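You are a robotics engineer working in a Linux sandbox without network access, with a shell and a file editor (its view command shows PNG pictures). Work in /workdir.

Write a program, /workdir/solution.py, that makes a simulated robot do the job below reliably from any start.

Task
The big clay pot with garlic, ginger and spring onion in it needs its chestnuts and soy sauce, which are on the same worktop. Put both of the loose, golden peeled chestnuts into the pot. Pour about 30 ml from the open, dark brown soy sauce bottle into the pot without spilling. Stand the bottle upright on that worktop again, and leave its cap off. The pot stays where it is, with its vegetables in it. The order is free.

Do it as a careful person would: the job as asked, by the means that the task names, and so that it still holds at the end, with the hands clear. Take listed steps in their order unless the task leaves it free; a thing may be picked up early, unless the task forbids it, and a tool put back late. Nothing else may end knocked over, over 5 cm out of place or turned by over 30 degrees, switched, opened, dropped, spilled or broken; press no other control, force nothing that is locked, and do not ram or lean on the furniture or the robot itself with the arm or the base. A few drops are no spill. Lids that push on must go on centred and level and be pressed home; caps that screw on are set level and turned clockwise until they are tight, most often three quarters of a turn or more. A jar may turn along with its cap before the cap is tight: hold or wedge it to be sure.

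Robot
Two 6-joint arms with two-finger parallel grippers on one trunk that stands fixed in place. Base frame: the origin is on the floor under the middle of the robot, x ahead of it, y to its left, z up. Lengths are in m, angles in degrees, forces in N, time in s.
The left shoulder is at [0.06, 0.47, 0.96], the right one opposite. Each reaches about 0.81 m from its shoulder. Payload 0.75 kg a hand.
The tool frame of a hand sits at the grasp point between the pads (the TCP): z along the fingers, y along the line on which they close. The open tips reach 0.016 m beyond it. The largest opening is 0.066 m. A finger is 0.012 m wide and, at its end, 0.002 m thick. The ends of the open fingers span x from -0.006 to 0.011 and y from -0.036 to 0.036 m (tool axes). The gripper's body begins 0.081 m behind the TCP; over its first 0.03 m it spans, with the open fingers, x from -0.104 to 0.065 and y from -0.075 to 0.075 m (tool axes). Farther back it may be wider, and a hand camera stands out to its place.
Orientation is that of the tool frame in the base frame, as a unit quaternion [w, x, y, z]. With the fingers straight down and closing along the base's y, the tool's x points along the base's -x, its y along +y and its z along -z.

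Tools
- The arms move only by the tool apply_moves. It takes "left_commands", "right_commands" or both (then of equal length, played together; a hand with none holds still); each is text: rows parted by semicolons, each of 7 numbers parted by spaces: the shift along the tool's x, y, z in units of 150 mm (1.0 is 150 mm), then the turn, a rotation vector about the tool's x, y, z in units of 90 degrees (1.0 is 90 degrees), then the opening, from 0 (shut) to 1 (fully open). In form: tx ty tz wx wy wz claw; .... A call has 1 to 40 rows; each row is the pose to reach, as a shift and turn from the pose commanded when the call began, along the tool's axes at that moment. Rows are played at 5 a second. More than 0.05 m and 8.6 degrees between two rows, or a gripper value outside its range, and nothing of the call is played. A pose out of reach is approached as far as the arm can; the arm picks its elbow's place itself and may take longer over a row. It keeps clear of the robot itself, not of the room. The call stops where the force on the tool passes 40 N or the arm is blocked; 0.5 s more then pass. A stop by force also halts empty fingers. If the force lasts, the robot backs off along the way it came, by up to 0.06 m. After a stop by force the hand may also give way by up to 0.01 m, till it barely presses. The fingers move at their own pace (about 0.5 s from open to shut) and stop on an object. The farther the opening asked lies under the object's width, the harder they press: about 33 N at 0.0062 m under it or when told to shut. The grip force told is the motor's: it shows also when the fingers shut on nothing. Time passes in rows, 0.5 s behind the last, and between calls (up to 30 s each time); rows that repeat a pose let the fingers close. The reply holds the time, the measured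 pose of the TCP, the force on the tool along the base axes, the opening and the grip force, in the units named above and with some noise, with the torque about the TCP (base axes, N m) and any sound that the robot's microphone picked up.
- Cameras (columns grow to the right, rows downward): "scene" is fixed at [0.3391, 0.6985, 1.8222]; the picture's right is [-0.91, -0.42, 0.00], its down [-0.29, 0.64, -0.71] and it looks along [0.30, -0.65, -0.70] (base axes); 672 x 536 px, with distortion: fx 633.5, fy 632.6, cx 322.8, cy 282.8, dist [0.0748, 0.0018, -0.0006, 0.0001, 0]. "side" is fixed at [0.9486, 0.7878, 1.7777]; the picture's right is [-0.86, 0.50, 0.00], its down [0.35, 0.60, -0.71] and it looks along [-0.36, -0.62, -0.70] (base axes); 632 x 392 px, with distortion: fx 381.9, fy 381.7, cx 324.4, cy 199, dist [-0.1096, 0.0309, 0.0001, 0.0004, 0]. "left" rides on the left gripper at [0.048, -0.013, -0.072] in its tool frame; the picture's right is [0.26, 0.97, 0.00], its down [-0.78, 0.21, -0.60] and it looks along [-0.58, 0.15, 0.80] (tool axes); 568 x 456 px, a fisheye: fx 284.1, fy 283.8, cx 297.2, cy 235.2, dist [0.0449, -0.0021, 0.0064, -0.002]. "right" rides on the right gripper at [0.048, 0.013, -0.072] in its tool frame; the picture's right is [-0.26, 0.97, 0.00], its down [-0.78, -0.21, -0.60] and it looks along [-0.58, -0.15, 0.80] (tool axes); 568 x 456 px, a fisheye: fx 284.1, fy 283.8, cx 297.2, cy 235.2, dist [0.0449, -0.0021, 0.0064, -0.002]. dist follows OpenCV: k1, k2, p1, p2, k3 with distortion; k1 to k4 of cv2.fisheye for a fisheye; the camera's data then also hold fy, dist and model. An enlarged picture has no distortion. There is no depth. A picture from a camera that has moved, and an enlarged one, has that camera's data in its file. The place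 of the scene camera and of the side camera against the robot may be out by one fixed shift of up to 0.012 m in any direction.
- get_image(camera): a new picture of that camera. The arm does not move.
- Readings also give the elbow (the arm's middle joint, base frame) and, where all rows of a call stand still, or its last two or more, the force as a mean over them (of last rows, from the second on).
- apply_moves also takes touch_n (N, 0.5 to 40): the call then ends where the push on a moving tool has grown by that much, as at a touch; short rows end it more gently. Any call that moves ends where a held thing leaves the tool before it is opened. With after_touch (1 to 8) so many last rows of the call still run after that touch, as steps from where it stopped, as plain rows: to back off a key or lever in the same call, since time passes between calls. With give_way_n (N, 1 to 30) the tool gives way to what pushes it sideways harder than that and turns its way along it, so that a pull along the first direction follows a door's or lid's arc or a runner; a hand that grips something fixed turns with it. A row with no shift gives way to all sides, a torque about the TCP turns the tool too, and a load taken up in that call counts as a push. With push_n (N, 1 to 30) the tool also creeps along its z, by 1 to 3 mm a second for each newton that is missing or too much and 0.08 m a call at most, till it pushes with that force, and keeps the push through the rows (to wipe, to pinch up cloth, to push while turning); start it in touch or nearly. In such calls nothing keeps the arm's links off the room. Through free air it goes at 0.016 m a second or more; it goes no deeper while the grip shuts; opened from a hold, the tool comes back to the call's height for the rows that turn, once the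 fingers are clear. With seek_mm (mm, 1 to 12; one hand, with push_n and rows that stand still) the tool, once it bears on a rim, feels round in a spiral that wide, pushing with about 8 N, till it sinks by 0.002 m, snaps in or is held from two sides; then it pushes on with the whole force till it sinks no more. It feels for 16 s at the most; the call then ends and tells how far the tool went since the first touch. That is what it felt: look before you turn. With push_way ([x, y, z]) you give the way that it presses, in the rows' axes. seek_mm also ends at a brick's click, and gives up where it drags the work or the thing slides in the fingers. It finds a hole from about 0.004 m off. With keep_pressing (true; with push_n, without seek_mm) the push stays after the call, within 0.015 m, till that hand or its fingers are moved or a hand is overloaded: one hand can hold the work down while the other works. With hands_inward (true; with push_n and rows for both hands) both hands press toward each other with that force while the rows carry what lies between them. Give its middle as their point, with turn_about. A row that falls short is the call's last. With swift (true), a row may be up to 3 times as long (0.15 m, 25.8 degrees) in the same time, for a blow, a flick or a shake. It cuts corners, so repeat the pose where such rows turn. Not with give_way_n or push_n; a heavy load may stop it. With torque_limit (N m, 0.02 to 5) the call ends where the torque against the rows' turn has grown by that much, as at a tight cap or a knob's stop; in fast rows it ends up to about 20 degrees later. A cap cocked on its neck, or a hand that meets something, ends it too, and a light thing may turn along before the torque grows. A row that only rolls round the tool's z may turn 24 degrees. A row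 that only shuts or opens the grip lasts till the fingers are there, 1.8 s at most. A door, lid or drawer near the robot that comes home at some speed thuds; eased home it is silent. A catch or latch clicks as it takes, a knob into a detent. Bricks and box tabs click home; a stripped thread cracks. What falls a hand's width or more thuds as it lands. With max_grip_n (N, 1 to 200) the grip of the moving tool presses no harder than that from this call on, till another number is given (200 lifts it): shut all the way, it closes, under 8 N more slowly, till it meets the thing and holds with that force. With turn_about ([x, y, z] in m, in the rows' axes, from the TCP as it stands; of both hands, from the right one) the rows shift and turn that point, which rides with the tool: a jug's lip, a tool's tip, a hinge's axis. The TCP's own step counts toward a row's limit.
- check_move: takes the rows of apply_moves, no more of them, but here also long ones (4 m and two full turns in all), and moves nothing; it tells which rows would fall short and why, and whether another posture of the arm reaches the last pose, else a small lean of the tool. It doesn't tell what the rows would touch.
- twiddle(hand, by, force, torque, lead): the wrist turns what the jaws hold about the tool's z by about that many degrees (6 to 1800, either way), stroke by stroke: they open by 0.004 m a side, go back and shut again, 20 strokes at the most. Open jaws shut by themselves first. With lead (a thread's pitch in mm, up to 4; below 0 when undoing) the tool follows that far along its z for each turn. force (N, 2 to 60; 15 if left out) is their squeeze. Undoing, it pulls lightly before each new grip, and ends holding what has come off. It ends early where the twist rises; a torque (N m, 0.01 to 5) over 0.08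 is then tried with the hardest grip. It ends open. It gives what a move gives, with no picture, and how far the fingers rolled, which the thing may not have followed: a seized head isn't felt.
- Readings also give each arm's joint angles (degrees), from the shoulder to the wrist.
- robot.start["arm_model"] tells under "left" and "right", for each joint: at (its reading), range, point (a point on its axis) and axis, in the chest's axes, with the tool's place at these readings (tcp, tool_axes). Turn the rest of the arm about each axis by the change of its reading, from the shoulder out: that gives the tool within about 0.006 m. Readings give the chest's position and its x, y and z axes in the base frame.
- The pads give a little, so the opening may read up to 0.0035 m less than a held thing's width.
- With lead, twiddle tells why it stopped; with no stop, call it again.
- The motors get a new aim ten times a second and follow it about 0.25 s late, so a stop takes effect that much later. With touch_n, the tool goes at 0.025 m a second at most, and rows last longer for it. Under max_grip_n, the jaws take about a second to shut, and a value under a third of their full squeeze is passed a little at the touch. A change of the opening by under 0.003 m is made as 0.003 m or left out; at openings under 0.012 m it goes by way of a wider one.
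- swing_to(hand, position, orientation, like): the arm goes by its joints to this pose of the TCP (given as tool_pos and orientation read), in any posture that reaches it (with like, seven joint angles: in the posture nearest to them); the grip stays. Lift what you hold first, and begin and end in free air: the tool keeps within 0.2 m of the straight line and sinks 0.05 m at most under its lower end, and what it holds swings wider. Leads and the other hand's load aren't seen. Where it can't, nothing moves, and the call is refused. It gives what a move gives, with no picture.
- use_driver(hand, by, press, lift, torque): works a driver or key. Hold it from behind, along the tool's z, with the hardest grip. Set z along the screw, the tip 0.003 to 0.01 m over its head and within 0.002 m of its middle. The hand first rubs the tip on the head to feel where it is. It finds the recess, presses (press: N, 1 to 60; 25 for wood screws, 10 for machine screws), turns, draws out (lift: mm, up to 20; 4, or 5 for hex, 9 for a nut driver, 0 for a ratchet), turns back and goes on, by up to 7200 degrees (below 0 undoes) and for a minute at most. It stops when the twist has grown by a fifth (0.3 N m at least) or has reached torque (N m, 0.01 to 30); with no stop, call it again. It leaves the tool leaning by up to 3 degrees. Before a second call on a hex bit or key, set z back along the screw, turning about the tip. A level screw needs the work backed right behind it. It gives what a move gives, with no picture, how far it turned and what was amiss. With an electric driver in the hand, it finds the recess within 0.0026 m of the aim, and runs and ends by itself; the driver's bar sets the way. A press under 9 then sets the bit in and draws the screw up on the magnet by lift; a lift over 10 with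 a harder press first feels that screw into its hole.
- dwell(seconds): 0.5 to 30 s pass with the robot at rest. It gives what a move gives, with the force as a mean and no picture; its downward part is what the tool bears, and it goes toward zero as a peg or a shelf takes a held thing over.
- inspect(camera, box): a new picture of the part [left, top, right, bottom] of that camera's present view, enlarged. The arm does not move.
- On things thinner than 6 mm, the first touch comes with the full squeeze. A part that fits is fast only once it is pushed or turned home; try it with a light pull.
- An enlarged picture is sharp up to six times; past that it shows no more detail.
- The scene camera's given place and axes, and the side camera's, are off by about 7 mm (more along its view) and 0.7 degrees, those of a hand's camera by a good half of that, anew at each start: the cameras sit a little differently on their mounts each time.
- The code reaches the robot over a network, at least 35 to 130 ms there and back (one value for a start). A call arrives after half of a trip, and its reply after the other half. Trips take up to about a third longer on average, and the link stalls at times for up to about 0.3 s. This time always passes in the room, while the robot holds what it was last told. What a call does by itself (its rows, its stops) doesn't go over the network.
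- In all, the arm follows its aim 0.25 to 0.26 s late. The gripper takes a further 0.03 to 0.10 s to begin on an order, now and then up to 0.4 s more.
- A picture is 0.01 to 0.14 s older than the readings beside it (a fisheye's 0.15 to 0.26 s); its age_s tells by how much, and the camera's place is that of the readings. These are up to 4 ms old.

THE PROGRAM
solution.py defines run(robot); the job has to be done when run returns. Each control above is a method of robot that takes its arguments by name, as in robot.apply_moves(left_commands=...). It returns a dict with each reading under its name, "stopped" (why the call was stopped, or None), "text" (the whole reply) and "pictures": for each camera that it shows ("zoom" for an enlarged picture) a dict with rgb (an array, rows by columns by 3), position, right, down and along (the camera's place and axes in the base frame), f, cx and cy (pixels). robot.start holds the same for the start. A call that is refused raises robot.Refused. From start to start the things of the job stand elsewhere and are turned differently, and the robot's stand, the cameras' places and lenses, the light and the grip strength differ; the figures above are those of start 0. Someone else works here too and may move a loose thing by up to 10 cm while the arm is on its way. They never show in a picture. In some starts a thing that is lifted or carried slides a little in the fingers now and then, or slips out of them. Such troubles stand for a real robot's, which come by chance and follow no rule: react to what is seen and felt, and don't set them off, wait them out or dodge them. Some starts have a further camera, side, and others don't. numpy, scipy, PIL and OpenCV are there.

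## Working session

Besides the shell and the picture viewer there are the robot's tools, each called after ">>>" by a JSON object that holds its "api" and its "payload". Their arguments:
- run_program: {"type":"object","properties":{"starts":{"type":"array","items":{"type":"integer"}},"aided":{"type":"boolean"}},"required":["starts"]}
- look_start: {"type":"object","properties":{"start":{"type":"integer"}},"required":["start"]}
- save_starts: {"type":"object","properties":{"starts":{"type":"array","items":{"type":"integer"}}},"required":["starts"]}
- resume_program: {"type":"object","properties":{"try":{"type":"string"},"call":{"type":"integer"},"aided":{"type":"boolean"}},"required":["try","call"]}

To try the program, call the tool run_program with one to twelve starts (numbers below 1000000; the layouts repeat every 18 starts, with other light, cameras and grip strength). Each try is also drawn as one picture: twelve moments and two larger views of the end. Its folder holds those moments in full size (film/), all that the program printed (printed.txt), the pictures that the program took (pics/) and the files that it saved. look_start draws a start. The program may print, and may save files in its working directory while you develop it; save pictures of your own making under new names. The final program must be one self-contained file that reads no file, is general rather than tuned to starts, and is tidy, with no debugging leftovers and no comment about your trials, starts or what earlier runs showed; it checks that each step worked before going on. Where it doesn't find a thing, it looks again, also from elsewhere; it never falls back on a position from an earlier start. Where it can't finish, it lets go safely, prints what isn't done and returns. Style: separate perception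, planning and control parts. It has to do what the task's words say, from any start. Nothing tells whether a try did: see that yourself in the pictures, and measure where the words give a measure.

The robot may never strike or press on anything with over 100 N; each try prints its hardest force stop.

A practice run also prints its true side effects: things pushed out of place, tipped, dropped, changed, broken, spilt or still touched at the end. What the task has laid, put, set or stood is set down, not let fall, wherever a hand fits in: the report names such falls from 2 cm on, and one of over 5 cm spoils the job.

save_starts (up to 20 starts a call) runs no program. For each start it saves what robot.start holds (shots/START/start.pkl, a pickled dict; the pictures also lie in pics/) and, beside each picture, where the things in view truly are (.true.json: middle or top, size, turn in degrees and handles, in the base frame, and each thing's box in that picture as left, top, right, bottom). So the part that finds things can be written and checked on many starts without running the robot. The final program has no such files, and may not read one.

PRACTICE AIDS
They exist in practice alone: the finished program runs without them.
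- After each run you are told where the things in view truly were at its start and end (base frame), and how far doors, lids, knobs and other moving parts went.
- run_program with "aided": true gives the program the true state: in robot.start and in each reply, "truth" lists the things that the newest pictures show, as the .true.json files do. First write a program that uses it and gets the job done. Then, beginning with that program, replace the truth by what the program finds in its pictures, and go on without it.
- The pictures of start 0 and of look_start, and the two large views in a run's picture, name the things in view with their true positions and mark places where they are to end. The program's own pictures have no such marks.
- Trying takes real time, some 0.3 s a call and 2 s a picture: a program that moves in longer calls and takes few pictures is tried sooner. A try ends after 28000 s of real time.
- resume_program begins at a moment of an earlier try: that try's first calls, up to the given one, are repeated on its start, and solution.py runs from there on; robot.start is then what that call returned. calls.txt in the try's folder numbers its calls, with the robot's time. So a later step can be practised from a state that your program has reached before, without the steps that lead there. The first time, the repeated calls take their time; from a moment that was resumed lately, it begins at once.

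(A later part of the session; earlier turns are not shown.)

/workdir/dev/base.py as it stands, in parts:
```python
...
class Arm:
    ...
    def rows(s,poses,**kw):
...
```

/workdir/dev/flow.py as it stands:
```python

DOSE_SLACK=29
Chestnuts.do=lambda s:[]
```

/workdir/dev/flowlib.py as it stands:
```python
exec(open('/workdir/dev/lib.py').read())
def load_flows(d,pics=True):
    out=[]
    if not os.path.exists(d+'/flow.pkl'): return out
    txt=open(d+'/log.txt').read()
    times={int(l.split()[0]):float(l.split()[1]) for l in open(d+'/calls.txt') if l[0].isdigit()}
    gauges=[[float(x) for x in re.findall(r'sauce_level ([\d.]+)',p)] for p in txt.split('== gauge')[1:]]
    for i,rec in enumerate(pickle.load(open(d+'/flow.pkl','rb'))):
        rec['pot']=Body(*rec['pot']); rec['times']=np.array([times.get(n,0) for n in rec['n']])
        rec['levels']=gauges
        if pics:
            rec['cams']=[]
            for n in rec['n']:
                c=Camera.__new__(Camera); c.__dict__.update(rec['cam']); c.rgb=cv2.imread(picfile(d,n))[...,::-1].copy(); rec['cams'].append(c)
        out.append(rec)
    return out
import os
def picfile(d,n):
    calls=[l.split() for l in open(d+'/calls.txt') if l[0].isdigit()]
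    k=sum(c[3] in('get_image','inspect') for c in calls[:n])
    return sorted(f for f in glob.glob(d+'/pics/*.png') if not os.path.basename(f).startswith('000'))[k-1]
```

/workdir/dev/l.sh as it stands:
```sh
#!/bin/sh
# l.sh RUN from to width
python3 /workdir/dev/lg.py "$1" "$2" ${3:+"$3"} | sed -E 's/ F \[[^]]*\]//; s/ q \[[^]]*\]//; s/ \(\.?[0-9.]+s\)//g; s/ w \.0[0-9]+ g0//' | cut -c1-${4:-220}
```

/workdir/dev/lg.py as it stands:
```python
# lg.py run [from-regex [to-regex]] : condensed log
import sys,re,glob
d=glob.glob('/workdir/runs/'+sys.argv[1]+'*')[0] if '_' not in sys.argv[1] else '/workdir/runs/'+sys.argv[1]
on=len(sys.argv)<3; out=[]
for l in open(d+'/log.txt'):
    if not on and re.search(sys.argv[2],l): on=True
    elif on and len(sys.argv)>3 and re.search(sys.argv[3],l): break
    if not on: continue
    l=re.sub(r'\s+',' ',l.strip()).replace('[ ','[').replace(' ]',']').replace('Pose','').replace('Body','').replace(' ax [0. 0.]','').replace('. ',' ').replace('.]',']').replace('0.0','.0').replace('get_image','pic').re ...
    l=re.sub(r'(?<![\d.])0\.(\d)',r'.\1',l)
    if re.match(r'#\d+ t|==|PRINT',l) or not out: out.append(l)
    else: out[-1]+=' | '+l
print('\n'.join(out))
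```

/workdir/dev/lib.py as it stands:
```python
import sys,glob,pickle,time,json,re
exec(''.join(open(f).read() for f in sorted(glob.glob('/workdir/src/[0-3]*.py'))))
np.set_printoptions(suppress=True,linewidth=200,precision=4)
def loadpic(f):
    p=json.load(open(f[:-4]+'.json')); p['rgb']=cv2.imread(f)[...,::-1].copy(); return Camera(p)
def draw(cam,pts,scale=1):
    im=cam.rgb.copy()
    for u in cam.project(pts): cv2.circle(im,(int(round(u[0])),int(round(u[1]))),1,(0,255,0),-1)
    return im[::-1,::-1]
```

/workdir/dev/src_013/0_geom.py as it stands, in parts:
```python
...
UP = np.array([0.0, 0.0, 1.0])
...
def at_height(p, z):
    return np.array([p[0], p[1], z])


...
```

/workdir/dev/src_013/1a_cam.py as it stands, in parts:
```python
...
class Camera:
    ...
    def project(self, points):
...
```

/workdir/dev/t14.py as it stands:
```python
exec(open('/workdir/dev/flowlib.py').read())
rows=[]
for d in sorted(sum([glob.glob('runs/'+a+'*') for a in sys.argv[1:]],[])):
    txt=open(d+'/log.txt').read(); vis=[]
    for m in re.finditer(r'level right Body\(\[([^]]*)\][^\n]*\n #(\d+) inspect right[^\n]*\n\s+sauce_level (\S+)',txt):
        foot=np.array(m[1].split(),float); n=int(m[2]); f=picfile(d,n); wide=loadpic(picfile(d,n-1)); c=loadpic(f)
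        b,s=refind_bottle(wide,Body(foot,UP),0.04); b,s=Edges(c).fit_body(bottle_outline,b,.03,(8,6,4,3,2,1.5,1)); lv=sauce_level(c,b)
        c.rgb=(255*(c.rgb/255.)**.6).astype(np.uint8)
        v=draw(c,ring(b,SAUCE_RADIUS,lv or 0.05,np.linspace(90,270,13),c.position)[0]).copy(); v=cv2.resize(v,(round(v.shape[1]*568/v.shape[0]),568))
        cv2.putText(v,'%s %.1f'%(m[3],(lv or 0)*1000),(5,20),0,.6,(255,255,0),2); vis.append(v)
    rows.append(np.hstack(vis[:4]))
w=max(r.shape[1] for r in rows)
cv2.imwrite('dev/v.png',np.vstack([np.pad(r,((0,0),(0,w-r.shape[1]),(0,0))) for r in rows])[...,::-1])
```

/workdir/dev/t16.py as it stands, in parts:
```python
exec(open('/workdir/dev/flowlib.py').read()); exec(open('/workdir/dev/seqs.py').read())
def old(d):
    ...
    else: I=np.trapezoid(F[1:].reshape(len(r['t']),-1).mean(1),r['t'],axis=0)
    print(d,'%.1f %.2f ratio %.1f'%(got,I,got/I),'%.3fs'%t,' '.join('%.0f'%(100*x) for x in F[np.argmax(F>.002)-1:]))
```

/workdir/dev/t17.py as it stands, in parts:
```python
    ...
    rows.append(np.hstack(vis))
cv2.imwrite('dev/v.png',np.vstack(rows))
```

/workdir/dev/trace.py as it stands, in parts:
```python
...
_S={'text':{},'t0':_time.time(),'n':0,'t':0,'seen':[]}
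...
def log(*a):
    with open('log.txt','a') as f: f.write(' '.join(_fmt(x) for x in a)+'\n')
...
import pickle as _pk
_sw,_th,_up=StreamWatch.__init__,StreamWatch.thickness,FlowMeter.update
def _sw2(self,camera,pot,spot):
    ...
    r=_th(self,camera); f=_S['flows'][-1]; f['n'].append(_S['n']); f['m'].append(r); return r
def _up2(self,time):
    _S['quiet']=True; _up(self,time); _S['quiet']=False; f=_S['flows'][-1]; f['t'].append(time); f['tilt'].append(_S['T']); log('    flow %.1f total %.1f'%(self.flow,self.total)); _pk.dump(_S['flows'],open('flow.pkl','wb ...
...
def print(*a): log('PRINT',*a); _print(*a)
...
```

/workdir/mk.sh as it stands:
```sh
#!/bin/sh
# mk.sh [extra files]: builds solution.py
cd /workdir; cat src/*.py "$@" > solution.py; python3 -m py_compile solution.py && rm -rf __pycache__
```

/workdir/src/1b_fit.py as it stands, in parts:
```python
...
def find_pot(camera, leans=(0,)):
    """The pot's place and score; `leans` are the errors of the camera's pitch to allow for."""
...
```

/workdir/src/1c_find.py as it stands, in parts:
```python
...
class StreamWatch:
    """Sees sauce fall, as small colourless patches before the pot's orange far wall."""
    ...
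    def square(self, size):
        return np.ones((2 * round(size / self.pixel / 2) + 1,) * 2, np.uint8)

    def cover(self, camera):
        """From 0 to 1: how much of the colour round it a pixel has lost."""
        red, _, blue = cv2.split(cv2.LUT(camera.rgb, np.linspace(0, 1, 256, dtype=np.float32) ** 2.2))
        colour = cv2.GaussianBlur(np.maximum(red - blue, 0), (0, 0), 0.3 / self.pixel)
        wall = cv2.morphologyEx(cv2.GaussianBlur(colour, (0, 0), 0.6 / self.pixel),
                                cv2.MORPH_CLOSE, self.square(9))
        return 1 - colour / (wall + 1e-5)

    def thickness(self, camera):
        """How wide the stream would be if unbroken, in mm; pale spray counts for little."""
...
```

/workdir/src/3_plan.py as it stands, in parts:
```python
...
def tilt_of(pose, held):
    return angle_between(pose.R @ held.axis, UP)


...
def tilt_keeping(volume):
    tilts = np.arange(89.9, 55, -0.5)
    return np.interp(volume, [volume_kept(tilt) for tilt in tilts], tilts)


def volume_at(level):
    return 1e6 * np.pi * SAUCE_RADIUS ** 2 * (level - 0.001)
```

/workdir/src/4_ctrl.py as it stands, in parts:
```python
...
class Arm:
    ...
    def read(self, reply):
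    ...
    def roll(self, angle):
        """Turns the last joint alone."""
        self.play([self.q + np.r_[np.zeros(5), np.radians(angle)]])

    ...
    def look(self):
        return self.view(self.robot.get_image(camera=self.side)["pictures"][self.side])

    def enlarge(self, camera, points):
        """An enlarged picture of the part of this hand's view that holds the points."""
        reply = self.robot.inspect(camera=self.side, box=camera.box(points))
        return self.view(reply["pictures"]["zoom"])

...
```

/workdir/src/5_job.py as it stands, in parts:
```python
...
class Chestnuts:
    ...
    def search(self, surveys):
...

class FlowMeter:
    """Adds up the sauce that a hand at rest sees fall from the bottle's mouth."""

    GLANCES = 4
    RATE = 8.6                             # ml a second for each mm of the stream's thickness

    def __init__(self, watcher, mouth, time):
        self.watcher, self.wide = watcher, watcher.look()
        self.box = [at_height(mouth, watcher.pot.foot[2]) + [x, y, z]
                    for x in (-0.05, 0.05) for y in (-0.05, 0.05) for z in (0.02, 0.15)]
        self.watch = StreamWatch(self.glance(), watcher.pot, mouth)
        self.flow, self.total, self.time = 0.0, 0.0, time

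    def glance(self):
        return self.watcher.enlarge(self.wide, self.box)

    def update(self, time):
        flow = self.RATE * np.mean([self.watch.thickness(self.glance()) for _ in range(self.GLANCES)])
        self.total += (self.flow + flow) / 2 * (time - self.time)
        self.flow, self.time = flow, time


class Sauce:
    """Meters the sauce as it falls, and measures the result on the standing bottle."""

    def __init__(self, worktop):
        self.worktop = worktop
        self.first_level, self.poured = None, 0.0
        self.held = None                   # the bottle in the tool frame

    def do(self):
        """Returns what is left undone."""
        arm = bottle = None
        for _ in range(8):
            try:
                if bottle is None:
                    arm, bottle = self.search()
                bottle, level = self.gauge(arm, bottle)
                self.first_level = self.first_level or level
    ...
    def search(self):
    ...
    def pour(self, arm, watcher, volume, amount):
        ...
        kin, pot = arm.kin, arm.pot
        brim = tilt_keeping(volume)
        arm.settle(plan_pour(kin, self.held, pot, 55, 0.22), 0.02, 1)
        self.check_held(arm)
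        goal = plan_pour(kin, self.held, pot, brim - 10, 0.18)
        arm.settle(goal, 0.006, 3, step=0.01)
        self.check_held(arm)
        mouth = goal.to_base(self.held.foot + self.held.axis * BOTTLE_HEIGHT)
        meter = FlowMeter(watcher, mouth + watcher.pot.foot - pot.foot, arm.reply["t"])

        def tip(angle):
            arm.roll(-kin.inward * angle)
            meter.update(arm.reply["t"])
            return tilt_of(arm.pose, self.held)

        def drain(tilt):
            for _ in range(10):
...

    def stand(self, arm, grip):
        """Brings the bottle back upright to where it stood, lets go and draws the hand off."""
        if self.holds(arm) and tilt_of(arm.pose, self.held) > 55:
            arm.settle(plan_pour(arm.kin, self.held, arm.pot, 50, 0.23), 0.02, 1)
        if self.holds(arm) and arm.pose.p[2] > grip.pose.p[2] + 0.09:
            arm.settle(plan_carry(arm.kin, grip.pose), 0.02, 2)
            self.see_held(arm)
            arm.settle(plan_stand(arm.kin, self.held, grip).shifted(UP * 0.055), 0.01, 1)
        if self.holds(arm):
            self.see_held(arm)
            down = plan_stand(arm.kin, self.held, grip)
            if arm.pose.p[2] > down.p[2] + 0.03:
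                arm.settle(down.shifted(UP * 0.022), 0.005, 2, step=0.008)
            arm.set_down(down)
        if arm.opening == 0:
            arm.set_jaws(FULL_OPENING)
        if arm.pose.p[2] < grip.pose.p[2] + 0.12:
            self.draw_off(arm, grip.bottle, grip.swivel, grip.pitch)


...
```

```bash
cd /workdir && python3 - <<'E'
s=open('src/5_job.py').read()
a=s.index('class FlowMeter:'); b=s.index('class Sauce:')
s=s[:a]+'''class FlowMeter:
    """Adds up the sauce that a hand at rest sees fall from the bottle's mouth."""

    MOVE_TIME, STOP_TIME = 0.7, 0.5        # s: of a move of one row, and till a stream is stopped
    TRICKLE = 0.6                          # ml a second

    def __init__(self, watcher, mouth, rate):
        self.watcher, self.wide = watcher, watcher.look()
        self.box = [at_height(mouth, watcher.pot.foot[2]) + [x, y, z]
                    for x in (-0.05, 0.05) for y in (-0.05, 0.05) for z in (0.02, 0.15)]
        self.watch = StreamWatch(self.glance(), watcher.pot, mouth)
        self.rate = rate                   # ml a second for each mm of the stream's thickness
        self.flows, self.marks = [], []
        self.period = 0.15                 # s from picture to picture
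        self.total = 0.0

    def glance(self):
        return self.watcher.enlarge(self.wide, self.box)

    def reaches(self, amount, time):
        """Watches, after a move that ended at `time`, till `amount` is out or the stream has ceased."""
        self.marks.append((time - len(self.marks) * self.MOVE_TIME, len(self.flows) + len(self.marks)))
        if len(self.marks) > 1:
            seconds, calls = np.subtract(self.marks[-1], self.marks[0])
            self.period = seconds / calls
        recent = int(np.clip(round(0.8 / self.period), 4, 10))
        for count in range(1, 8 * recent):
            self.flows.append(self.rate * self.watch.thickness(self.glance()))
            self.total += self.flows[-1] * self.period
            flow = np.mean(self.flows[-recent:])
            if self.total + flow * self.STOP_TIME > amount:
                return True
            if count >= recent and flow < self.TRICKLE:
                break
        return False


'''+s[b:]
a=s.index('        meter = FlowMeter('); b=s.index('    def stand(self, arm, grip):')
s=s[:a]+'''        meter = FlowMeter(watcher, mouth + watcher.pot.foot - pot.foot, self.rate)
        arm.roll(-kin.inward * (brim - 3 - tilt_of(arm.pose, self.held)))
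        last = tilt_keeping(volume - amount) + 2.2
        while not meter.reaches(amount, arm.reply["t"]) and tilt_of(arm.pose, self.held) < last:
            arm.roll(-kin.inward * 0.5)
        arm.roll(kin.inward * 8)
        meter.reaches(99, arm.reply["t"])

'''+s[b:]
s=s.replace("        self.held = None                   # the bottle in the tool frame\n","        self.held = None                   # the bottle in the tool frame\n        self.rate = 12.0\n")
open('src/5_job.py','w').write(s)
s=open('dev/trace.py').read()
s=s.replace("FlowMeter.update","FlowMeter.reaches")
a=s.index("def _up2"); b=s.index("StreamWatch.__init__,StreamWatch.thickness,FlowMeter.reaches=")
s=s[:a]+"""def _up2(self,amount,time):
    f=_S['flows'][-1]; k=len(f['m']); f.setdefault('k',[]).append(k); _S['quiet']=True; r=_up(self,amount,time); _S['quiet']=False; f['t'].append(time); f['tilt'].append(_S['T']); f['total']=self.total
    log('    flow %.1f n%d period %.3f total %.1f'%(max(self.flows[k:]),len(self.flows)-k,self.period,self.total)); _pk.dump(_S['flows'],open('flow.pkl','wb')); return r
"""+s[b:]
open('dev/trace.py','w').write(s)
E
./mk.sh dev/trace.py dev/flow.py; for r in 114 117; do grep -A6 -m1 -n "^8[0-9] .*apply" runs/017_start$r/calls.txt; done; cat runs/017_start117/pics/$(ls runs/017_start117/pics | grep zoom.json | tail -5 | head -1)
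```

```text
83:83 77.3 s apply_moves
84-84 77.4 s inspect
85-85 77.5 s inspect
86-86 77.6 s inspect
87-87 77.7 s inspect
88-88 78.5 s apply_moves
89-89 78.5 s inspect
84:84 85.3 s apply_moves
85-85 85.5 s inspect
86-86 85.6 s inspect
87-87 86.0 s inspect
88-88 86.1 s inspect
89-89 87.0 s apply_moves
90-90 87.2 s inspect
{"position": [0.3335, 0.2292, 1.115], "right": [0.4016, 0.8515, -0.337], "down": [0.1145, 0.3184, 0.941], "along": [0.9086, -0.4166, 0.0304], "f": 995.6, "cx": 459.7, "cy": 804.0, "age_s": 0.19}
```

>>> {"api": "run_program", "payload": {"starts": [114,117,111,123], "aided": true}}

```text
start 114: the program ran to its end; ended at 187 s after 446 calls; force stops 0; side effects: none; picture: runs/018_start114/film.png
truly, at the start (base frame, m): peeled chestnut middle [0.542, 0.3, 0.921], turned -16.0 degrees; clay pot middle [0.62, 0.02, 0.965], turned 180.0 degrees; peeled chestnut middle [0.651, 0.276, 0.921], turned 65.0 degrees; soy sauce bottle middle [0.522, -0.208, 1.004], turned -3.0 degrees; sink unit worktop top [0.808, 0.033, 0.91], turned -90.0 degrees; rear left burner knob middle [0.413, -0.521, 0.866], turned to 0.0 degrees (shut 0.0, open 270.0); front left burner knob middle [0.413, -0.404, 0.866], turned to 0.0 degrees (shut 0.0, open 270.0); oven dial middle [0.413, -0.658, 0.866], turned to 0.0 degrees (shut 0.0, open 270.0); medium burner cap middle [0.598, -0.428, 0.918], turned -180.0 degrees; garlic clove middle [0.576, 0.076, 0.926], turned 111.0 degrees; ginger slice middle [0.57, 0.051, 0.924], turned 180.0 degrees; spring onion piece middle [0.557, 0.017, 0.926], turned -113.0 degrees; ginger slice middle [0.607, 0.109, 0.935], turned 169.0 degrees; spring onion piece middle [0.568, 0.028, 0.927], turned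 -107.0 degrees; spring onion piece middle [0.607, 0.09, 0.931], turned 5.0 degrees; spring onion piece middle [0.585, 0.037, 0.928], turned 61.0 degrees
truly, at the end (base frame, m): peeled chestnut middle [0.542, 0.3, 0.921], turned -16.0 degrees; clay pot middle [0.62, 0.02, 0.965], turned 180.0 degrees; peeled chestnut middle [0.651, 0.276, 0.921], turned 65.0 degrees; soy sauce bottle middle [0.523, -0.204, 1.004], turned -11.0 degrees; sink unit worktop top [0.808, 0.033, 0.91], turned -90.0 degrees; rear left burner knob middle [0.413, -0.521, 0.866], turned to 0.0 degrees (shut 0.0, open 270.0); front left burner knob middle [0.413, -0.404, 0.866], turned to 0.0 degrees (shut 0.0, open 270.0); oven dial middle [0.413, -0.658, 0.866], turned to 0.0 degrees (shut 0.0, open 270.0); medium burner cap middle [0.598, -0.428, 0.918], turned -180.0 degrees; ginger slice middle [0.552, 0.048, 0.928], turned -66.0 degrees; spring onion piece middle [0.562, 0.025, 0.93], turned 165.0 degrees; spring onion piece middle [0.566, 0.037, 0.925], turned -83.0 degrees; garlic clove middle [0.585, 0.066, 0.925], turned 10.0 degrees; spring onion piece middle [0.597, 0.077, 0.928], turned 12.0 degrees; spring onion piece middle [0.556, -0.004, 0.925], turned 10.0 degrees; ginger slice middle [0.607, 0.097, 0.928], turned 152.0 degrees
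truly, parts that move: rear left burner knob turns from 0 (shut) to 270 (open) degrees: 0 at the start, 0 to 0 on the way, 0 at the end; front left burner knob turns from 0 (shut) to 270 (open) degrees: 0 at the start, 0 to 0 on the way, 0 at the end; oven dial turns from 0 (shut) to 270 (open) degrees: 0 at the start, 0 to 0 on the way, 0 at the end; kettle switch turns from 0 (shut) to 14 (open) degrees: 0 at the start, 0 to 0 on the way, 0 at the end
sauce: the bottle slid down in the fingers
about 35 ml of sauce poured
Done.

start 117: the program ran to its end; ended at 143 s after 251 calls; force stops 0; side effects: none; picture: runs/018_start117/film.png
truly, at the start (base frame, m): peeled chestnut middle [0.563, 0.282, 0.921], turned 140.0 degrees; clay pot middle [0.62, 0.02, 0.965], turned 180.0 degrees; peeled chestnut middle [0.636, 0.303, 0.921], turned -25.0 degrees; soy sauce bottle middle [0.627, -0.248, 1.004], turned 7.0 degrees; sink unit worktop top [0.808, 0.033, 0.91], turned -90.0 degrees; rear left burner knob middle [0.413, -0.521, 0.866], turned to 0.0 degrees (shut 0.0, open 270.0); front left burner knob middle [0.413, -0.404, 0.866], turned to 0.0 degrees (shut 0.0, open 270.0); oven dial middle [0.413, -0.658, 0.866], turned to 0.0 degrees (shut 0.0, open 270.0); medium burner cap middle [0.598, -0.428, 0.918], turned -180.0 degrees; spring onion piece middle [0.557, 0.017, 0.926], turned -113.0 degrees; ginger slice middle [0.57, 0.051, 0.924], turned 180.0 degrees; garlic clove middle [0.576, 0.076, 0.926], turned 111.0 degrees; spring onion piece middle [0.568, 0.028, 0.927], turned -107.0 degrees; spring onion piece middle [0.585, 0.037, 0.928], turned 61.0 degrees; ginger slice middle [0.607, 0.109, 0.935], turned 169.0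 degrees; spring onion piece middle [0.607, 0.09, 0.931], turned 5.0 degrees
truly, at the end (base frame, m): peeled chestnut middle [0.563, 0.282, 0.921], turned 140.0 degrees; clay pot middle [0.62, 0.02, 0.965], turned 180.0 degrees; peeled chestnut middle [0.636, 0.303, 0.921], turned -25.0 degrees; soy sauce bottle middle [0.628, -0.247, 1.004], turned 6.0 degrees; sink unit worktop top [0.808, 0.033, 0.91], turned -90.0 degrees; rear left burner knob middle [0.413, -0.521, 0.866], turned to 0.0 degrees (shut 0.0, open 270.0); front left burner knob middle [0.413, -0.404, 0.866], turned to 0.0 degrees (shut 0.0, open 270.0); oven dial middle [0.413, -0.658, 0.866], turned to 0.0 degrees (shut 0.0, open 270.0); medium burner cap middle [0.598, -0.428, 0.918], turned -180.0 degrees; rear right burner knob middle [0.413, -0.795, 0.866], turned to 0.0 degrees (shut 0.0, open 270.0)
truly, parts that move: rear left burner knob turns from 0 (shut) to 270 (open) degrees: 0 at the start, 0 to 0 on the way, 0 at the end; front left burner knob turns from 0 (shut) to 270 (open) degrees: 0 at the start, 0 to 0 on the way, 0 at the end; oven dial turns from 0 (shut) to 270 (open) degrees: 0 at the start, 0 to 0 on the way, 0 at the end; kettle switch turns from 0 (shut) to 14 (open) degrees: 0 at the start, 0 to 0 on the way, 0 at the end; rear right burner knob turns from 0 (shut) to 270 (open) degrees: 0 at the start, 0 to 0 on the way, 0 at the end
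about 48 ml of sauce poured
Done.

start 111: the program ran to its end; ended at 137 s after 344 calls; force stops 0; side effects: none; picture: runs/018_start111/film.png
truly, at the start (base frame, m): peeled chestnut middle [0.65, 0.319, 0.921], turned -70.0 degrees; clay pot middle [0.632, 0.061, 0.965], turned 174.0 degrees; peeled chestnut middle [0.514, 0.337, 0.921], turned -139.0 degrees; soy sauce bottle middle [0.669, -0.192, 1.004], turned -157.0 degrees; sink unit worktop top [0.808, 0.033, 0.91], turned -90.0 degrees; rear left burner knob middle [0.413, -0.521, 0.866], turned to 0.0 degrees (shut 0.0, open 270.0); front left burner knob middle [0.413, -0.404, 0.866], turned to 0.0 degrees (shut 0.0, open 270.0); oven dial middle [0.413, -0.658, 0.866], turned to 0.0 degrees (shut 0.0, open 270.0); medium burner cap middle [0.598, -0.428, 0.918], turned -180.0 degrees
truly, at the end (base frame, m): peeled chestnut middle [0.65, 0.319, 0.921], turned -70.0 degrees; clay pot middle [0.632, 0.061, 0.965], turned 174.0 degrees; peeled chestnut middle [0.514, 0.337, 0.921], turned -139.0 degrees; soy sauce bottle middle [0.67, -0.191, 1.004], turned -158.0 degrees; sink unit worktop top [0.808, 0.033, 0.91], turned -90.0 degrees; rear left burner knob middle [0.413, -0.521, 0.866], turned to 0.0 degrees (shut 0.0, open 270.0); front left burner knob middle [0.413, -0.404, 0.866], turned to 0.0 degrees (shut 0.0, open 270.0); oven dial middle [0.413, -0.658, 0.866], turned to 0.0 degrees (shut 0.0, open 270.0); medium burner cap middle [0.598, -0.428, 0.918], turned -180.0 degrees
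truly, parts that move: rear left burner knob turns from 0 (shut) to 270 (open) degrees: 0 at the start, 0 to 0 on the way, 0 at the end; front left burner knob turns from 0 (shut) to 270 (open) degrees: 0 at the start, 0 to 0 on the way, 0 at the end; oven dial turns from 0 (shut) to 270 (open) degrees: 0 at the start, 0 to 0 on the way, 0 at the end; kettle switch turns from 0 (shut) to 14 (open) degrees: 0 at the start, 0 to 0 on the way, 0 at the end
about 30 ml of sauce poured
Done.

start 123: the program ran to its end; ended at 138 s after 260 calls; force stops 0; side effects: none; picture: runs/018_start123/film.png
truly, at the start (base frame, m): peeled chestnut middle [0.615, 0.276, 0.921], turned 9.0 degrees; clay pot middle [0.62, -0.03, 0.965], turned 180.0 degrees; peeled chestnut middle [0.515, 0.207, 0.921], turned -125.0 degrees; soy sauce bottle middle [0.527, -0.268, 1.004], turned 137.0 degrees; sink unit worktop top [0.808, -0.017, 0.91], turned -90.0 degrees; front left burner knob middle [0.413, -0.454, 0.866], turned to 0.0 degrees (shut 0.0, open 270.0); rear left burner knob middle [0.413, -0.571, 0.866], turned to 0.0 degrees (shut 0.0, open 270.0); medium burner cap middle [0.598, -0.478, 0.918], turned -180.0 degrees; oven dial middle [0.413, -0.708, 0.866], turned to 0.0 degrees (shut 0.0, open 270.0)
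truly, at the end (base frame, m): peeled chestnut middle [0.615, 0.276, 0.921], turned 9.0 degrees; clay pot middle [0.62, -0.03, 0.965], turned 180.0 degrees; peeled chestnut middle [0.515, 0.207, 0.921], turned -125.0 degrees; soy sauce bottle middle [0.529, -0.266, 1.004], turned 137.0 degrees; sink unit worktop top [0.808, -0.017, 0.91], turned -90.0 degrees; front left burner knob middle [0.413, -0.454, 0.866], turned to 0.0 degrees (shut 0.0, open 270.0); rear left burner knob middle [0.413, -0.571, 0.866], turned to 0.0 degrees (shut 0.0, open 270.0); medium burner cap middle [0.598, -0.478, 0.918], turned -180.0 degrees; oven dial middle [0.413, -0.708, 0.866], turned to 0.0 degrees (shut 0.0, open 270.0)
truly, parts that move: front left burner knob turns from 0 (shut) to 270 (open) degrees: 0 at the start, 0 to 0 on the way, 0 at the end; rear left burner knob turns from 0 (shut) to 270 (open) degrees: 0 at the start, 0 to 0 on the way, 0 at the end; oven dial turns from 0 (shut) to 270 (open) degrees: 0 at the start, 0 to 0 on the way, 0 at the end
about 28 ml of sauce poured
Done.
```

```bash
cd /workdir && cat > dev/t19.py <<'E'
exec(open('/workdir/dev/flowlib.py').read())
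import matplotlib; matplotlib.use('Agg'); import matplotlib.pyplot as P
ds=sorted(sum([glob.glob('runs/'+a+'*') for a in sys.argv[1:]],[])); fig,ax=P.subplots(len(ds),1,figsize=(14,2.2*len(ds)))
for d,a in zip(ds,ax):
  for r in load_flows(d,False):
    m=np.array(r['m']); t=r['times'][1:]; L=r['levels']; v0=volume_at(np.mean(L[0])); got=v0-volume_at(np.mean(L[-1])); e=tilt_keeping(v0)
    I=np.trapezoid(m,t); off=max(r['tilt'])-tilt_keeping(v0-got)
    print(d,L,'got %.1f meter %.1f int %.2f ratio %.1f off %.2f period %.3f'%(got,r['total'],I,got/I,off,np.median(np.diff(t))))
    a.plot(t,m,'.-'); a.set_title(d+' %.1f'%got,fontsize=8)
    for tt,T in zip(r['t'],r['tilt']): a.axvline(tt-.7,c='r',lw=.5); a.text(tt-.7,m.max()*.9,'%.1f'%(T-e))
P.tight_layout(); P.savefig('dev/v.png',dpi=100)
E
python3 dev/t19.py 018; dev/l.sh 018_start114 '== lift' '== gauge' 230 | head -30
```

```text
== lift right (([.5187 -.2028 .9111]), ([.5249 -.1985 .9925] y31 p15), ([.5267 -.1965 .995] y31 p14), 0, 15) wall 77
#30 t38.5 r n8 ([.5265 -.1976 1.0234] y30 p18) err [-0 0 -30] [.1 3.6 -.2] w .0482 g33 T3.26 | #31 pic right [(B, [.519, -.209, 1.008], 1)] | refind_held (([.106 -.0016 .0214] [-.951 .009 -.31]), .6542)
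== stand right (([.5187 -.2028 .9111]), ([.5249 -.1985 .9925] y31 p15), ([.5267 -.1965 .995] y31 p14), 0, 15) wall 84 | #32 pic right [(B, [.519, -.209, 1.01], 0)] | refind_held (([.1049 -.002 .0209] [-.951 .012 -.308]), .6609)
#33 t43.2 r n1 ([.5266 -.197 1.027] y30 p17) err [-0 1 -20] [.1 2.7 -.2] w .0482 g33 T.97
#34 t44.0 r n1 ([.526 -.1967 1.0274] y31 p17) err [-2 0 -12] [.1 1.5 -.3] w .0482 g33 T1.16
#35 t44.8 r n1 ([.5257 -.1975 1.0257] y31 p17) err [-4 -1 -7] [-0 .9 -.4] w .0482 g32 T.64
#36 t45.6 r n1 ([.5269 -.1984 1.0195] y31 p18) err [-4 -2 -6] [.3 .8 -.3] w .0482 g33 T.09
#37 t46.4 r n1 ([.5281 -.1971 1.019] y31 p17) err [-3 -1 0] [.2 .2 -.5] w .0482 g33 T.66
#38 t47.2 r n1 ([.5295 -.1959 1.0196] y31 p16) err [-2 -0 8] [.2 -.7 -.5] w .0483 g33 T1.57
#39 t47.9 r n1 ([.5309 -.1951 1.0198] y31 p15) err [-0 1 15] [.3 -1.8 -.6] w .0483 g33 T2.67
#40 t49.7 r n1 ([.5309 -.1951 1.02] y31 p15) err [-0 1 15] [.1 -1.8 -.6]
#41 t52.1 r n9 ([.448 -.2462 .9827] y30 p17) err [2 -1 -9] [.3 1.5 -.2]
#42 t54.5 r n9 ([.4343 -.2522 1.0374] y30 p47) err [0 0 -16] [.2 1.8 -.2]
PRINT sauce: the bottle slid down in the fingers
#43 t56.4 r n7 ([.4333 -.2524 1.1393] y30 p65) err [-1 -0 -1] [0 -.1 -.4]
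== survey right 22 wall 103
#44 t58.4 r n7 ([.4282 -.3193 1.2717] y22 p60) err [-2 1 2] [.1 -.1 -.4] w .0 g25 | #45 pic right [(B, [.521, -.208, 1.004], 0)] | find_pot (([.6397 -.0026 .9075] ax [-.4 1.1]), .6278) | level right ([.6357 .0074 .912]) tilt [-0 .
#46 t62.6 r n9 ([.4772 -.1221 1.1945] y39 p47) err [-5 -2 2] [.1 .3 -0] w .0 g26 | #47 pic right | find_pot (([.6238 .0218 .9093] ax [.3 -.5]), .6683) | level right ([.6257 .0183 .9085]) tilt [-.5 0 -0] in tool [-9.8 17.2 290.9]Traceback (most recent call last):
  File "/workdir/dev/t19.py", line 2, in <module>
    import matplotlib; matplotlib.use('Agg'); import matplotlib.pyplot as P
    ^^^^^^^^^^^^^^^^^
ModuleNotFoundError: No module named 'matplotlib'
```

```bash
cd /workdir && cat > dev/t19.py <<'E'
exec(open('/workdir/dev/flowlib.py').read())
ds=sorted(sum([glob.glob('runs/'+a+'*') for a in sys.argv[1:]],[])); rows=[]
for d in ds:
  for r in load_flows(d,False):
    m=np.array(r['m']); t=r['times'][1:]; L=[l for l in r['levels'] if l]; v0=volume_at(np.mean(L[0])); got=v0-volume_at(np.mean(L[-1])); e=tilt_keeping(v0)
    I=np.trapezoid(m,t); off=max(r['tilt'])-tilt_keeping(v0-got)
    print(d,L,'got %.1f meter %.1f int %.2f ratio %.1f off %.2f period %.3f'%(got,r['total'],I,got/I,off,np.diff(t)[np.diff(t)<.6].mean()))
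    im=np.full((200,1400,3),255,np.uint8); X=lambda s:int(1390-(t[-1]-s)*40)
    for tt,T in zip(r['t'],r['tilt']): cv2.line(im,(X(tt-.7),0),(X(tt-.7),200),(0,0,255)); cv2.putText(im,'%.1f'%(T-e),(X(tt-.7),30),0,.45,(0,0,255))
    for a,b in zip(t,m): cv2.line(im,(X(a),195),(X(a),194-int(b*120)),(0,0,0),2)
    cv2.putText(im,d+' %.1f'%got,(0,14),0,.5,(255,0,0)); rows.append(im)
cv2.imwrite('dev/v.png',np.vstack(rows))
E
python3 dev/t19.py 018
```

```text
runs/018_start111 [[0.0756, 0.0756], [0.0614, 0.0612]] got 30.1 meter 15.6 int 1.40 ratio 21.6 off 2.31 period 0.082
runs/018_start114 [[0.0712, 0.0708], [0.0712, 0.0708], [0.0548, 0.0538]] got 35.2 meter 24.8 int 2.04 ratio 17.2 off 2.16 period 0.082
runs/018_start117 [[0.0892, 0.0892], [0.0666, 0.0666]] got 47.6 meter 29.7 int 2.78 ratio 17.2 off 1.20 period 0.160
runs/018_start123 [[0.0872, 0.0774, 0.0766], [0.0642, 0.063, 0.0634]] got 35.5 meter 30.3 int 2.75 ratio 12.9 off 1.22 period 0.136
```

View /workdir/dev/v.png

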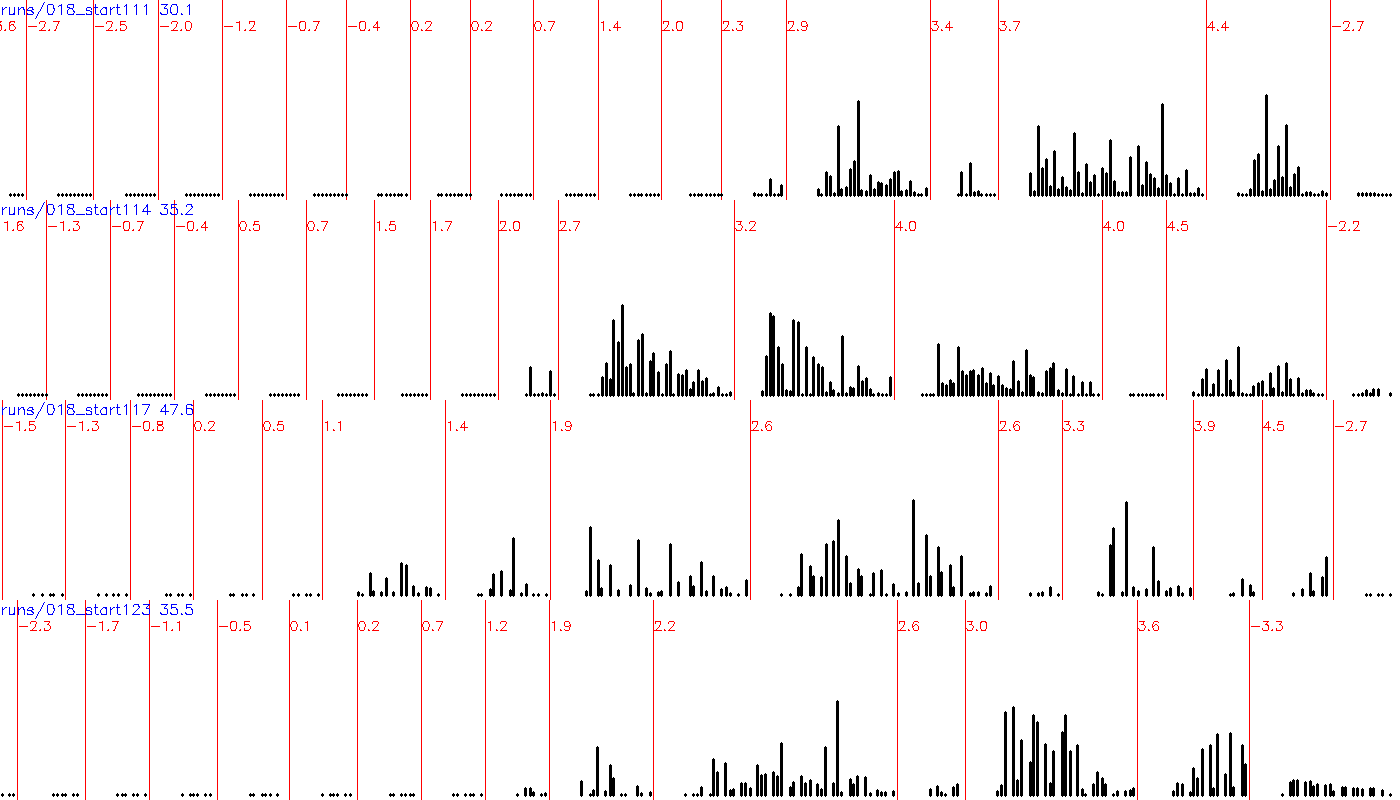

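```bash
cd /workdir && cat > dev/t20.py <<'E'
exec(open('/workdir/dev/flowlib.py').read())
d=glob.glob('runs/'+sys.argv[1]+'*')[0]; r=load_flows(d)[-1]; W=StreamWatch(r['cams'][0],r['pot'],r['spot']); vis=[]
for i in eval(sys.argv[2]):
    v=r['cams'][i].rgb.copy(); v=(255*(v/255.)**.7).astype(np.uint8); cv2.drawContours(v,cv2.findContours(W.window.astype(np.uint8),cv2.RETR_LIST,cv2.CHAIN_APPROX_NONE)[0],-1,(0,255,0),1)
    v=cv2.resize(v[::-1,::-1][:420,60:480],(260,260),interpolation=cv2.INTER_AREA); cv2.putText(v,'%.1f %.2f'%(r['times'][i],r['m'][i]if i<0 else r['m'][i-1]),(5,20),0,.6,(255,255,255),2); vis.append(v)
cv2.imwrite('dev/v.png',np.vstack([np.hstack(vis[i:i+6]) for i in range(0,len(vis)-5,6)])[...,::-1])
E
python3 dev/t20.py 018_start117 'range(-29,-5)'
```

```text
(no output)
```

View /workdir/dev/v.png

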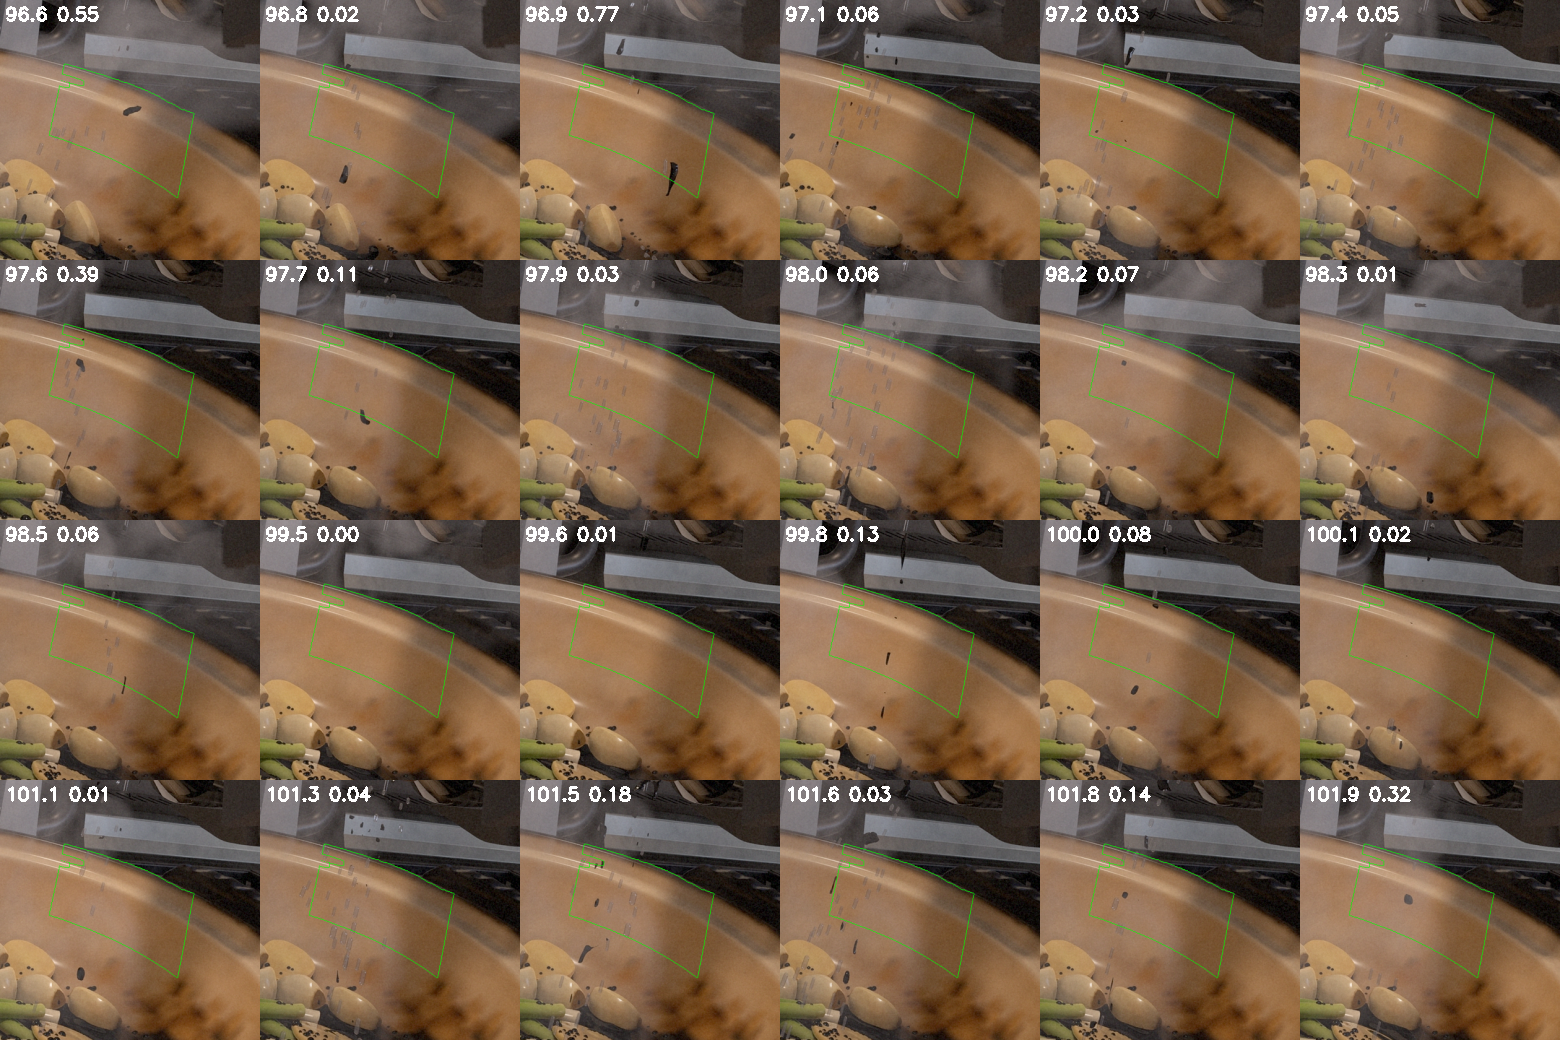

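```bash
cd /workdir && cat > dev/t21.py <<'E'
exec(open('/workdir/dev/flowlib.py').read())
out=[]
for d in sorted(sum([glob.glob('runs/'+a+'*') for a in sys.argv[1:]],[])):
  for r in load_flows(d):
    W=StreamWatch(r['cams'][0],r['pot'],r['spot']); F=[]
    for c in r['cams'][1:]:
        a=W.cover(c); f=a-cv2.dilate(np.min(W.past,0),W.square(1.2)); W.past=W.past[-7:]+[a]; k=W.pixel**2/W.height
        F.append([(a[W.window&(f>th)]**p).sum()*k for th,p in ((.15,0),(.15,1),(.25,0),(.25,1),(.15,2),(.25,2),(.25,4))])
    F=np.array(F); L=[np.median(l) for l in r['levels'] if l]; got=volume_at(L[0])-volume_at(L[-1]); t=r['times'][1:]
    I=np.trapezoid(F,t,axis=0); first=np.argmax(F[:,3]>.03); out.append(got/I)
    print(d[5:],'%.1f'%got,np.round(got/I,1),'dry max',np.round(F[:first-4].max(0)[:4],3),np.round(F[first-4:first+5,3],2))
    if 'k' in r: print('    ',' '.join('%.1f:%.1f'%(T-tilt_keeping(volume_at(L[0])),F[a:b,3].sum()*np.diff(t)[np.diff(t)<.6].mean()*4.5) for T,a,b in list(zip(r['tilt'],r['k'],r['k'][1:]+[len(F)]))[-10:]))
print(np.exp(np.log(out).mean(0)),np.log(out).std(0))
E
python3 dev/t21.py 017 018
```

```text
017_start114 30.1 [ 2.3  5.   3.3  5.9  8.2  8.7 13.4] dry max [0. 0. 0. 0.] [0.   0.   0.   0.   0.06 0.01 0.02 0.24 0.14]
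017_start117 20.7 [1.2 2.2 1.4 2.4 3.6 3.7 7. ] dry max [0.006 0.001 0.    0.   ] [0.   0.   0.   0.   0.65 0.42 0.54 2.89 0.69]
017_start120 28.2 [ 1.4  3.5  1.8  4.   7.3  7.8 18.5] dry max [0. 0. 0. 0.] [0.   0.   0.   0.   0.06 0.08 0.   0.   0.58]
017_start123 17.7 [1.7 3.2 2.  3.5 5.1 5.2 8.2] dry max [0. 0. 0. 0.] [0.   0.   0.   0.   0.06 0.48 0.11 0.38 0.48]
018_start111 30.1 [ 1.9  5.1  2.9  6.3 10.3 11.4 21.6] dry max [0. 0. 0. 0.] [0.   0.   0.   0.   0.17 0.19 0.09 0.02 0.07]
     0.2:0.0 0.7:0.0 1.4:0.0 2.0:0.0 2.3:0.4 2.9:4.2 3.4:0.6 3.7:9.2 4.4:4.0 -2.7:0.1
018_start114 35.2 [ 1.9  4.8  3.   6.1  9.1 10.  17.2] dry max [0. 0. 0. 0.] [0.   0.   0.   0.   0.32 0.   0.03 0.01 0.09]
     0.7:0.0 1.5:0.0 1.7:0.0 2.0:0.3 2.7:5.7 3.2:8.4 4.0:5.8 4.0:0.0 4.5:4.7 -2.2:0.3
018_start117 47.6 [ 1.5  3.8  2.1  4.5  7.6  8.4 17.2] dry max [0.014 0.003 0.    0.   ] [0.   0.   0.   0.   0.37 0.09 0.39 0.35 0.32]
     0.5:0.0 1.1:3.3 1.4:2.4 1.9:9.9 2.6:13.1 2.6:0.5 3.3:7.3 3.9:0.5 4.5:2.6 -2.7:0.0
018_start123 29.5 [ 1.5  3.1  1.8  3.4  5.4  5.6 10.7] dry max [0. 0. 0. 0.] [0.   0.   0.   0.   0.46 0.17 0.22 0.   0.12]
     -0.3:0.0 -0.3:0.0 0.3:0.0 0.8:0.6 1.5:2.1 1.8:10.4 2.2:1.3 2.6:10.9 3.2:6.7 -3.7:2.5
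[ 1.6198  3.708   2.1748  4.2831  6.7303  7.1596 13.2943] [0.2004 0.27   0.2843 0.3249 0.3271 0.3548 0.382 ]
```

```bash
cd /workdir && sed -i 's/vis\[:4\]/vis[:6]/' dev/t14.py && python3 dev/t14.py 018_start123 && cp dev/v.png dev/m0.png && python3 dev/t20.py 018_start123 'range(-18,0,3)' && python3 - <<'E'
import cv2,numpy as np
a=cv2.imread('/workdir/dev/m0.png'); b=cv2.imread('/workdir/dev/v.png'); a=cv2.resize(a,(b.shape[1],a.shape[0]*b.shape[1]//a.shape[1]),interpolation=cv2.INTER_AREA)
c=cv2.imread('/workdir/dev/m0.png')[:,:568*2]; c=np.pad(c,((0,0),(0,b.shape[1]-c.shape[1]),(0,0)))
cv2.imwrite('/workdir/dev/v.png',np.vstack([c,b]))
E
```

```text
(no output)
```

View /workdir/dev/v.png

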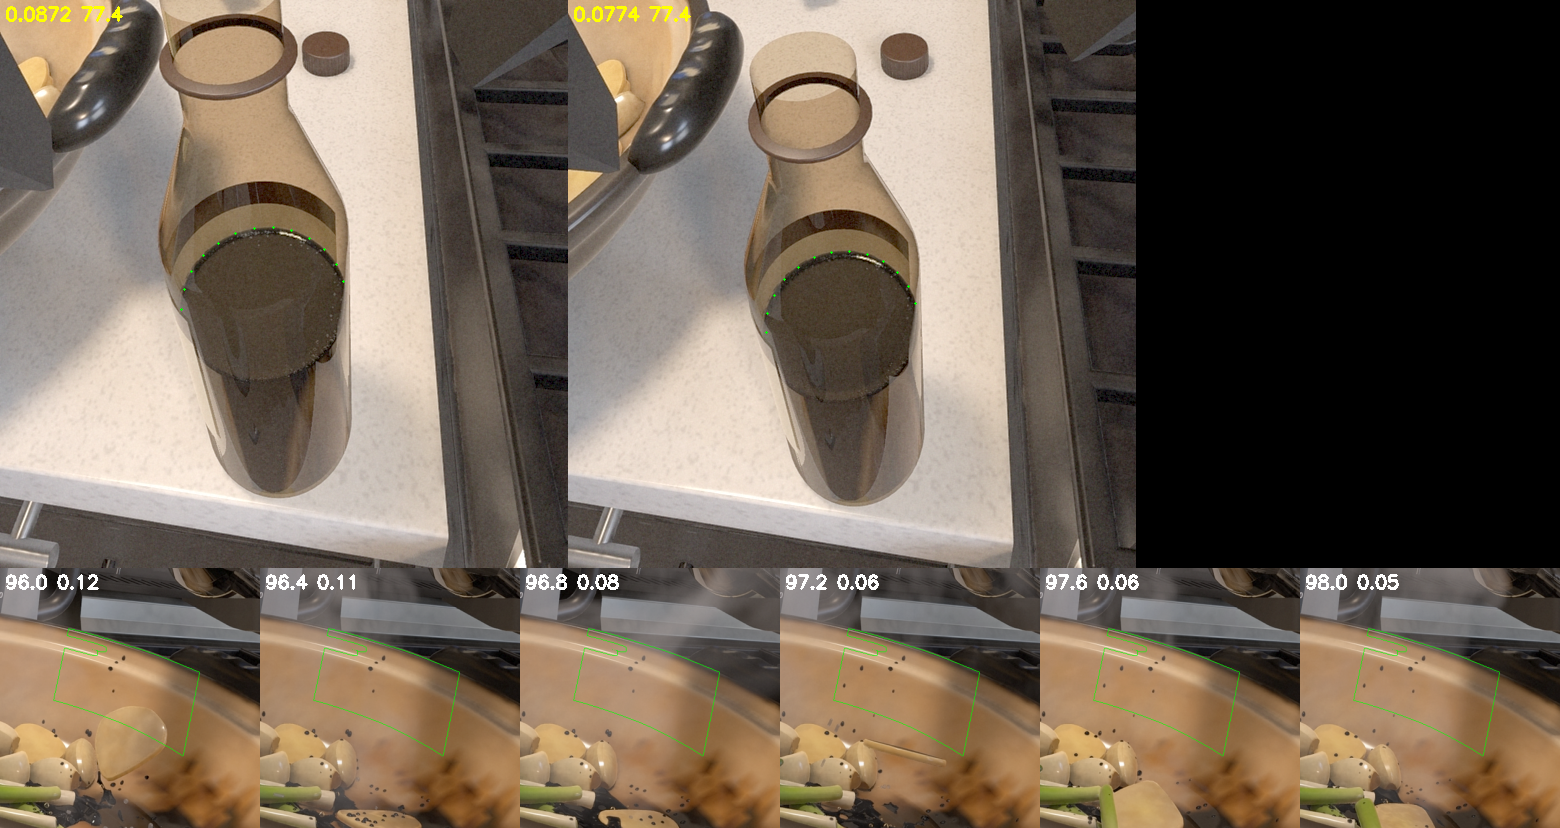

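```bash
cd /workdir && ls runs/018_start123/film | tail -5; python3 - <<'E'
exec(open('/workdir/dev/flowlib.py').read())
vis=[]
for d in ('018_start123','018_start111','018_start117'):
    d='runs/'+d; r=load_flows(d,False)[-1]; txt=open(d+'/log.txt').read()
    seg=txt.split('== serve')[-1]; n=int(re.search(r'#(\d+) get_image left',seg)[1]); c=loadpic(picfile(d,n)); pot,s=find_pot(c,(-6,-3,0,3,6))
    off=r['spot']-r['pot'].foot; print(off)
    v=draw(c,np.array([pot.foot+at_height(off,0)+pot.axis*z for z in np.arange(.01,.17,.01)])); ys,xs=np.array(c.size[::-1])-c.project(pot.foot+UP*.06)[::-1]; ys,xs=int(ys),int(xs)
    vis.append(cv2.resize(np.ascontiguousarray(np.pad(v,((200,200),(200,200),(0,0)))[ys+60:ys+340,xs+40:xs+360]),None,fx=1.6,fy=1.6))
cv2.imwrite('dev/v.png',np.hstack(vis)[...,::-1])
E
```

```text
07_89s.png
08_101s.png
09_116s.png
10_131s.png
11_138s.png
[-0.0115 -0.0413  0.2166]
[-0.0321 -0.0627  0.2121]
[-0.0085 -0.0503  0.2169]
```

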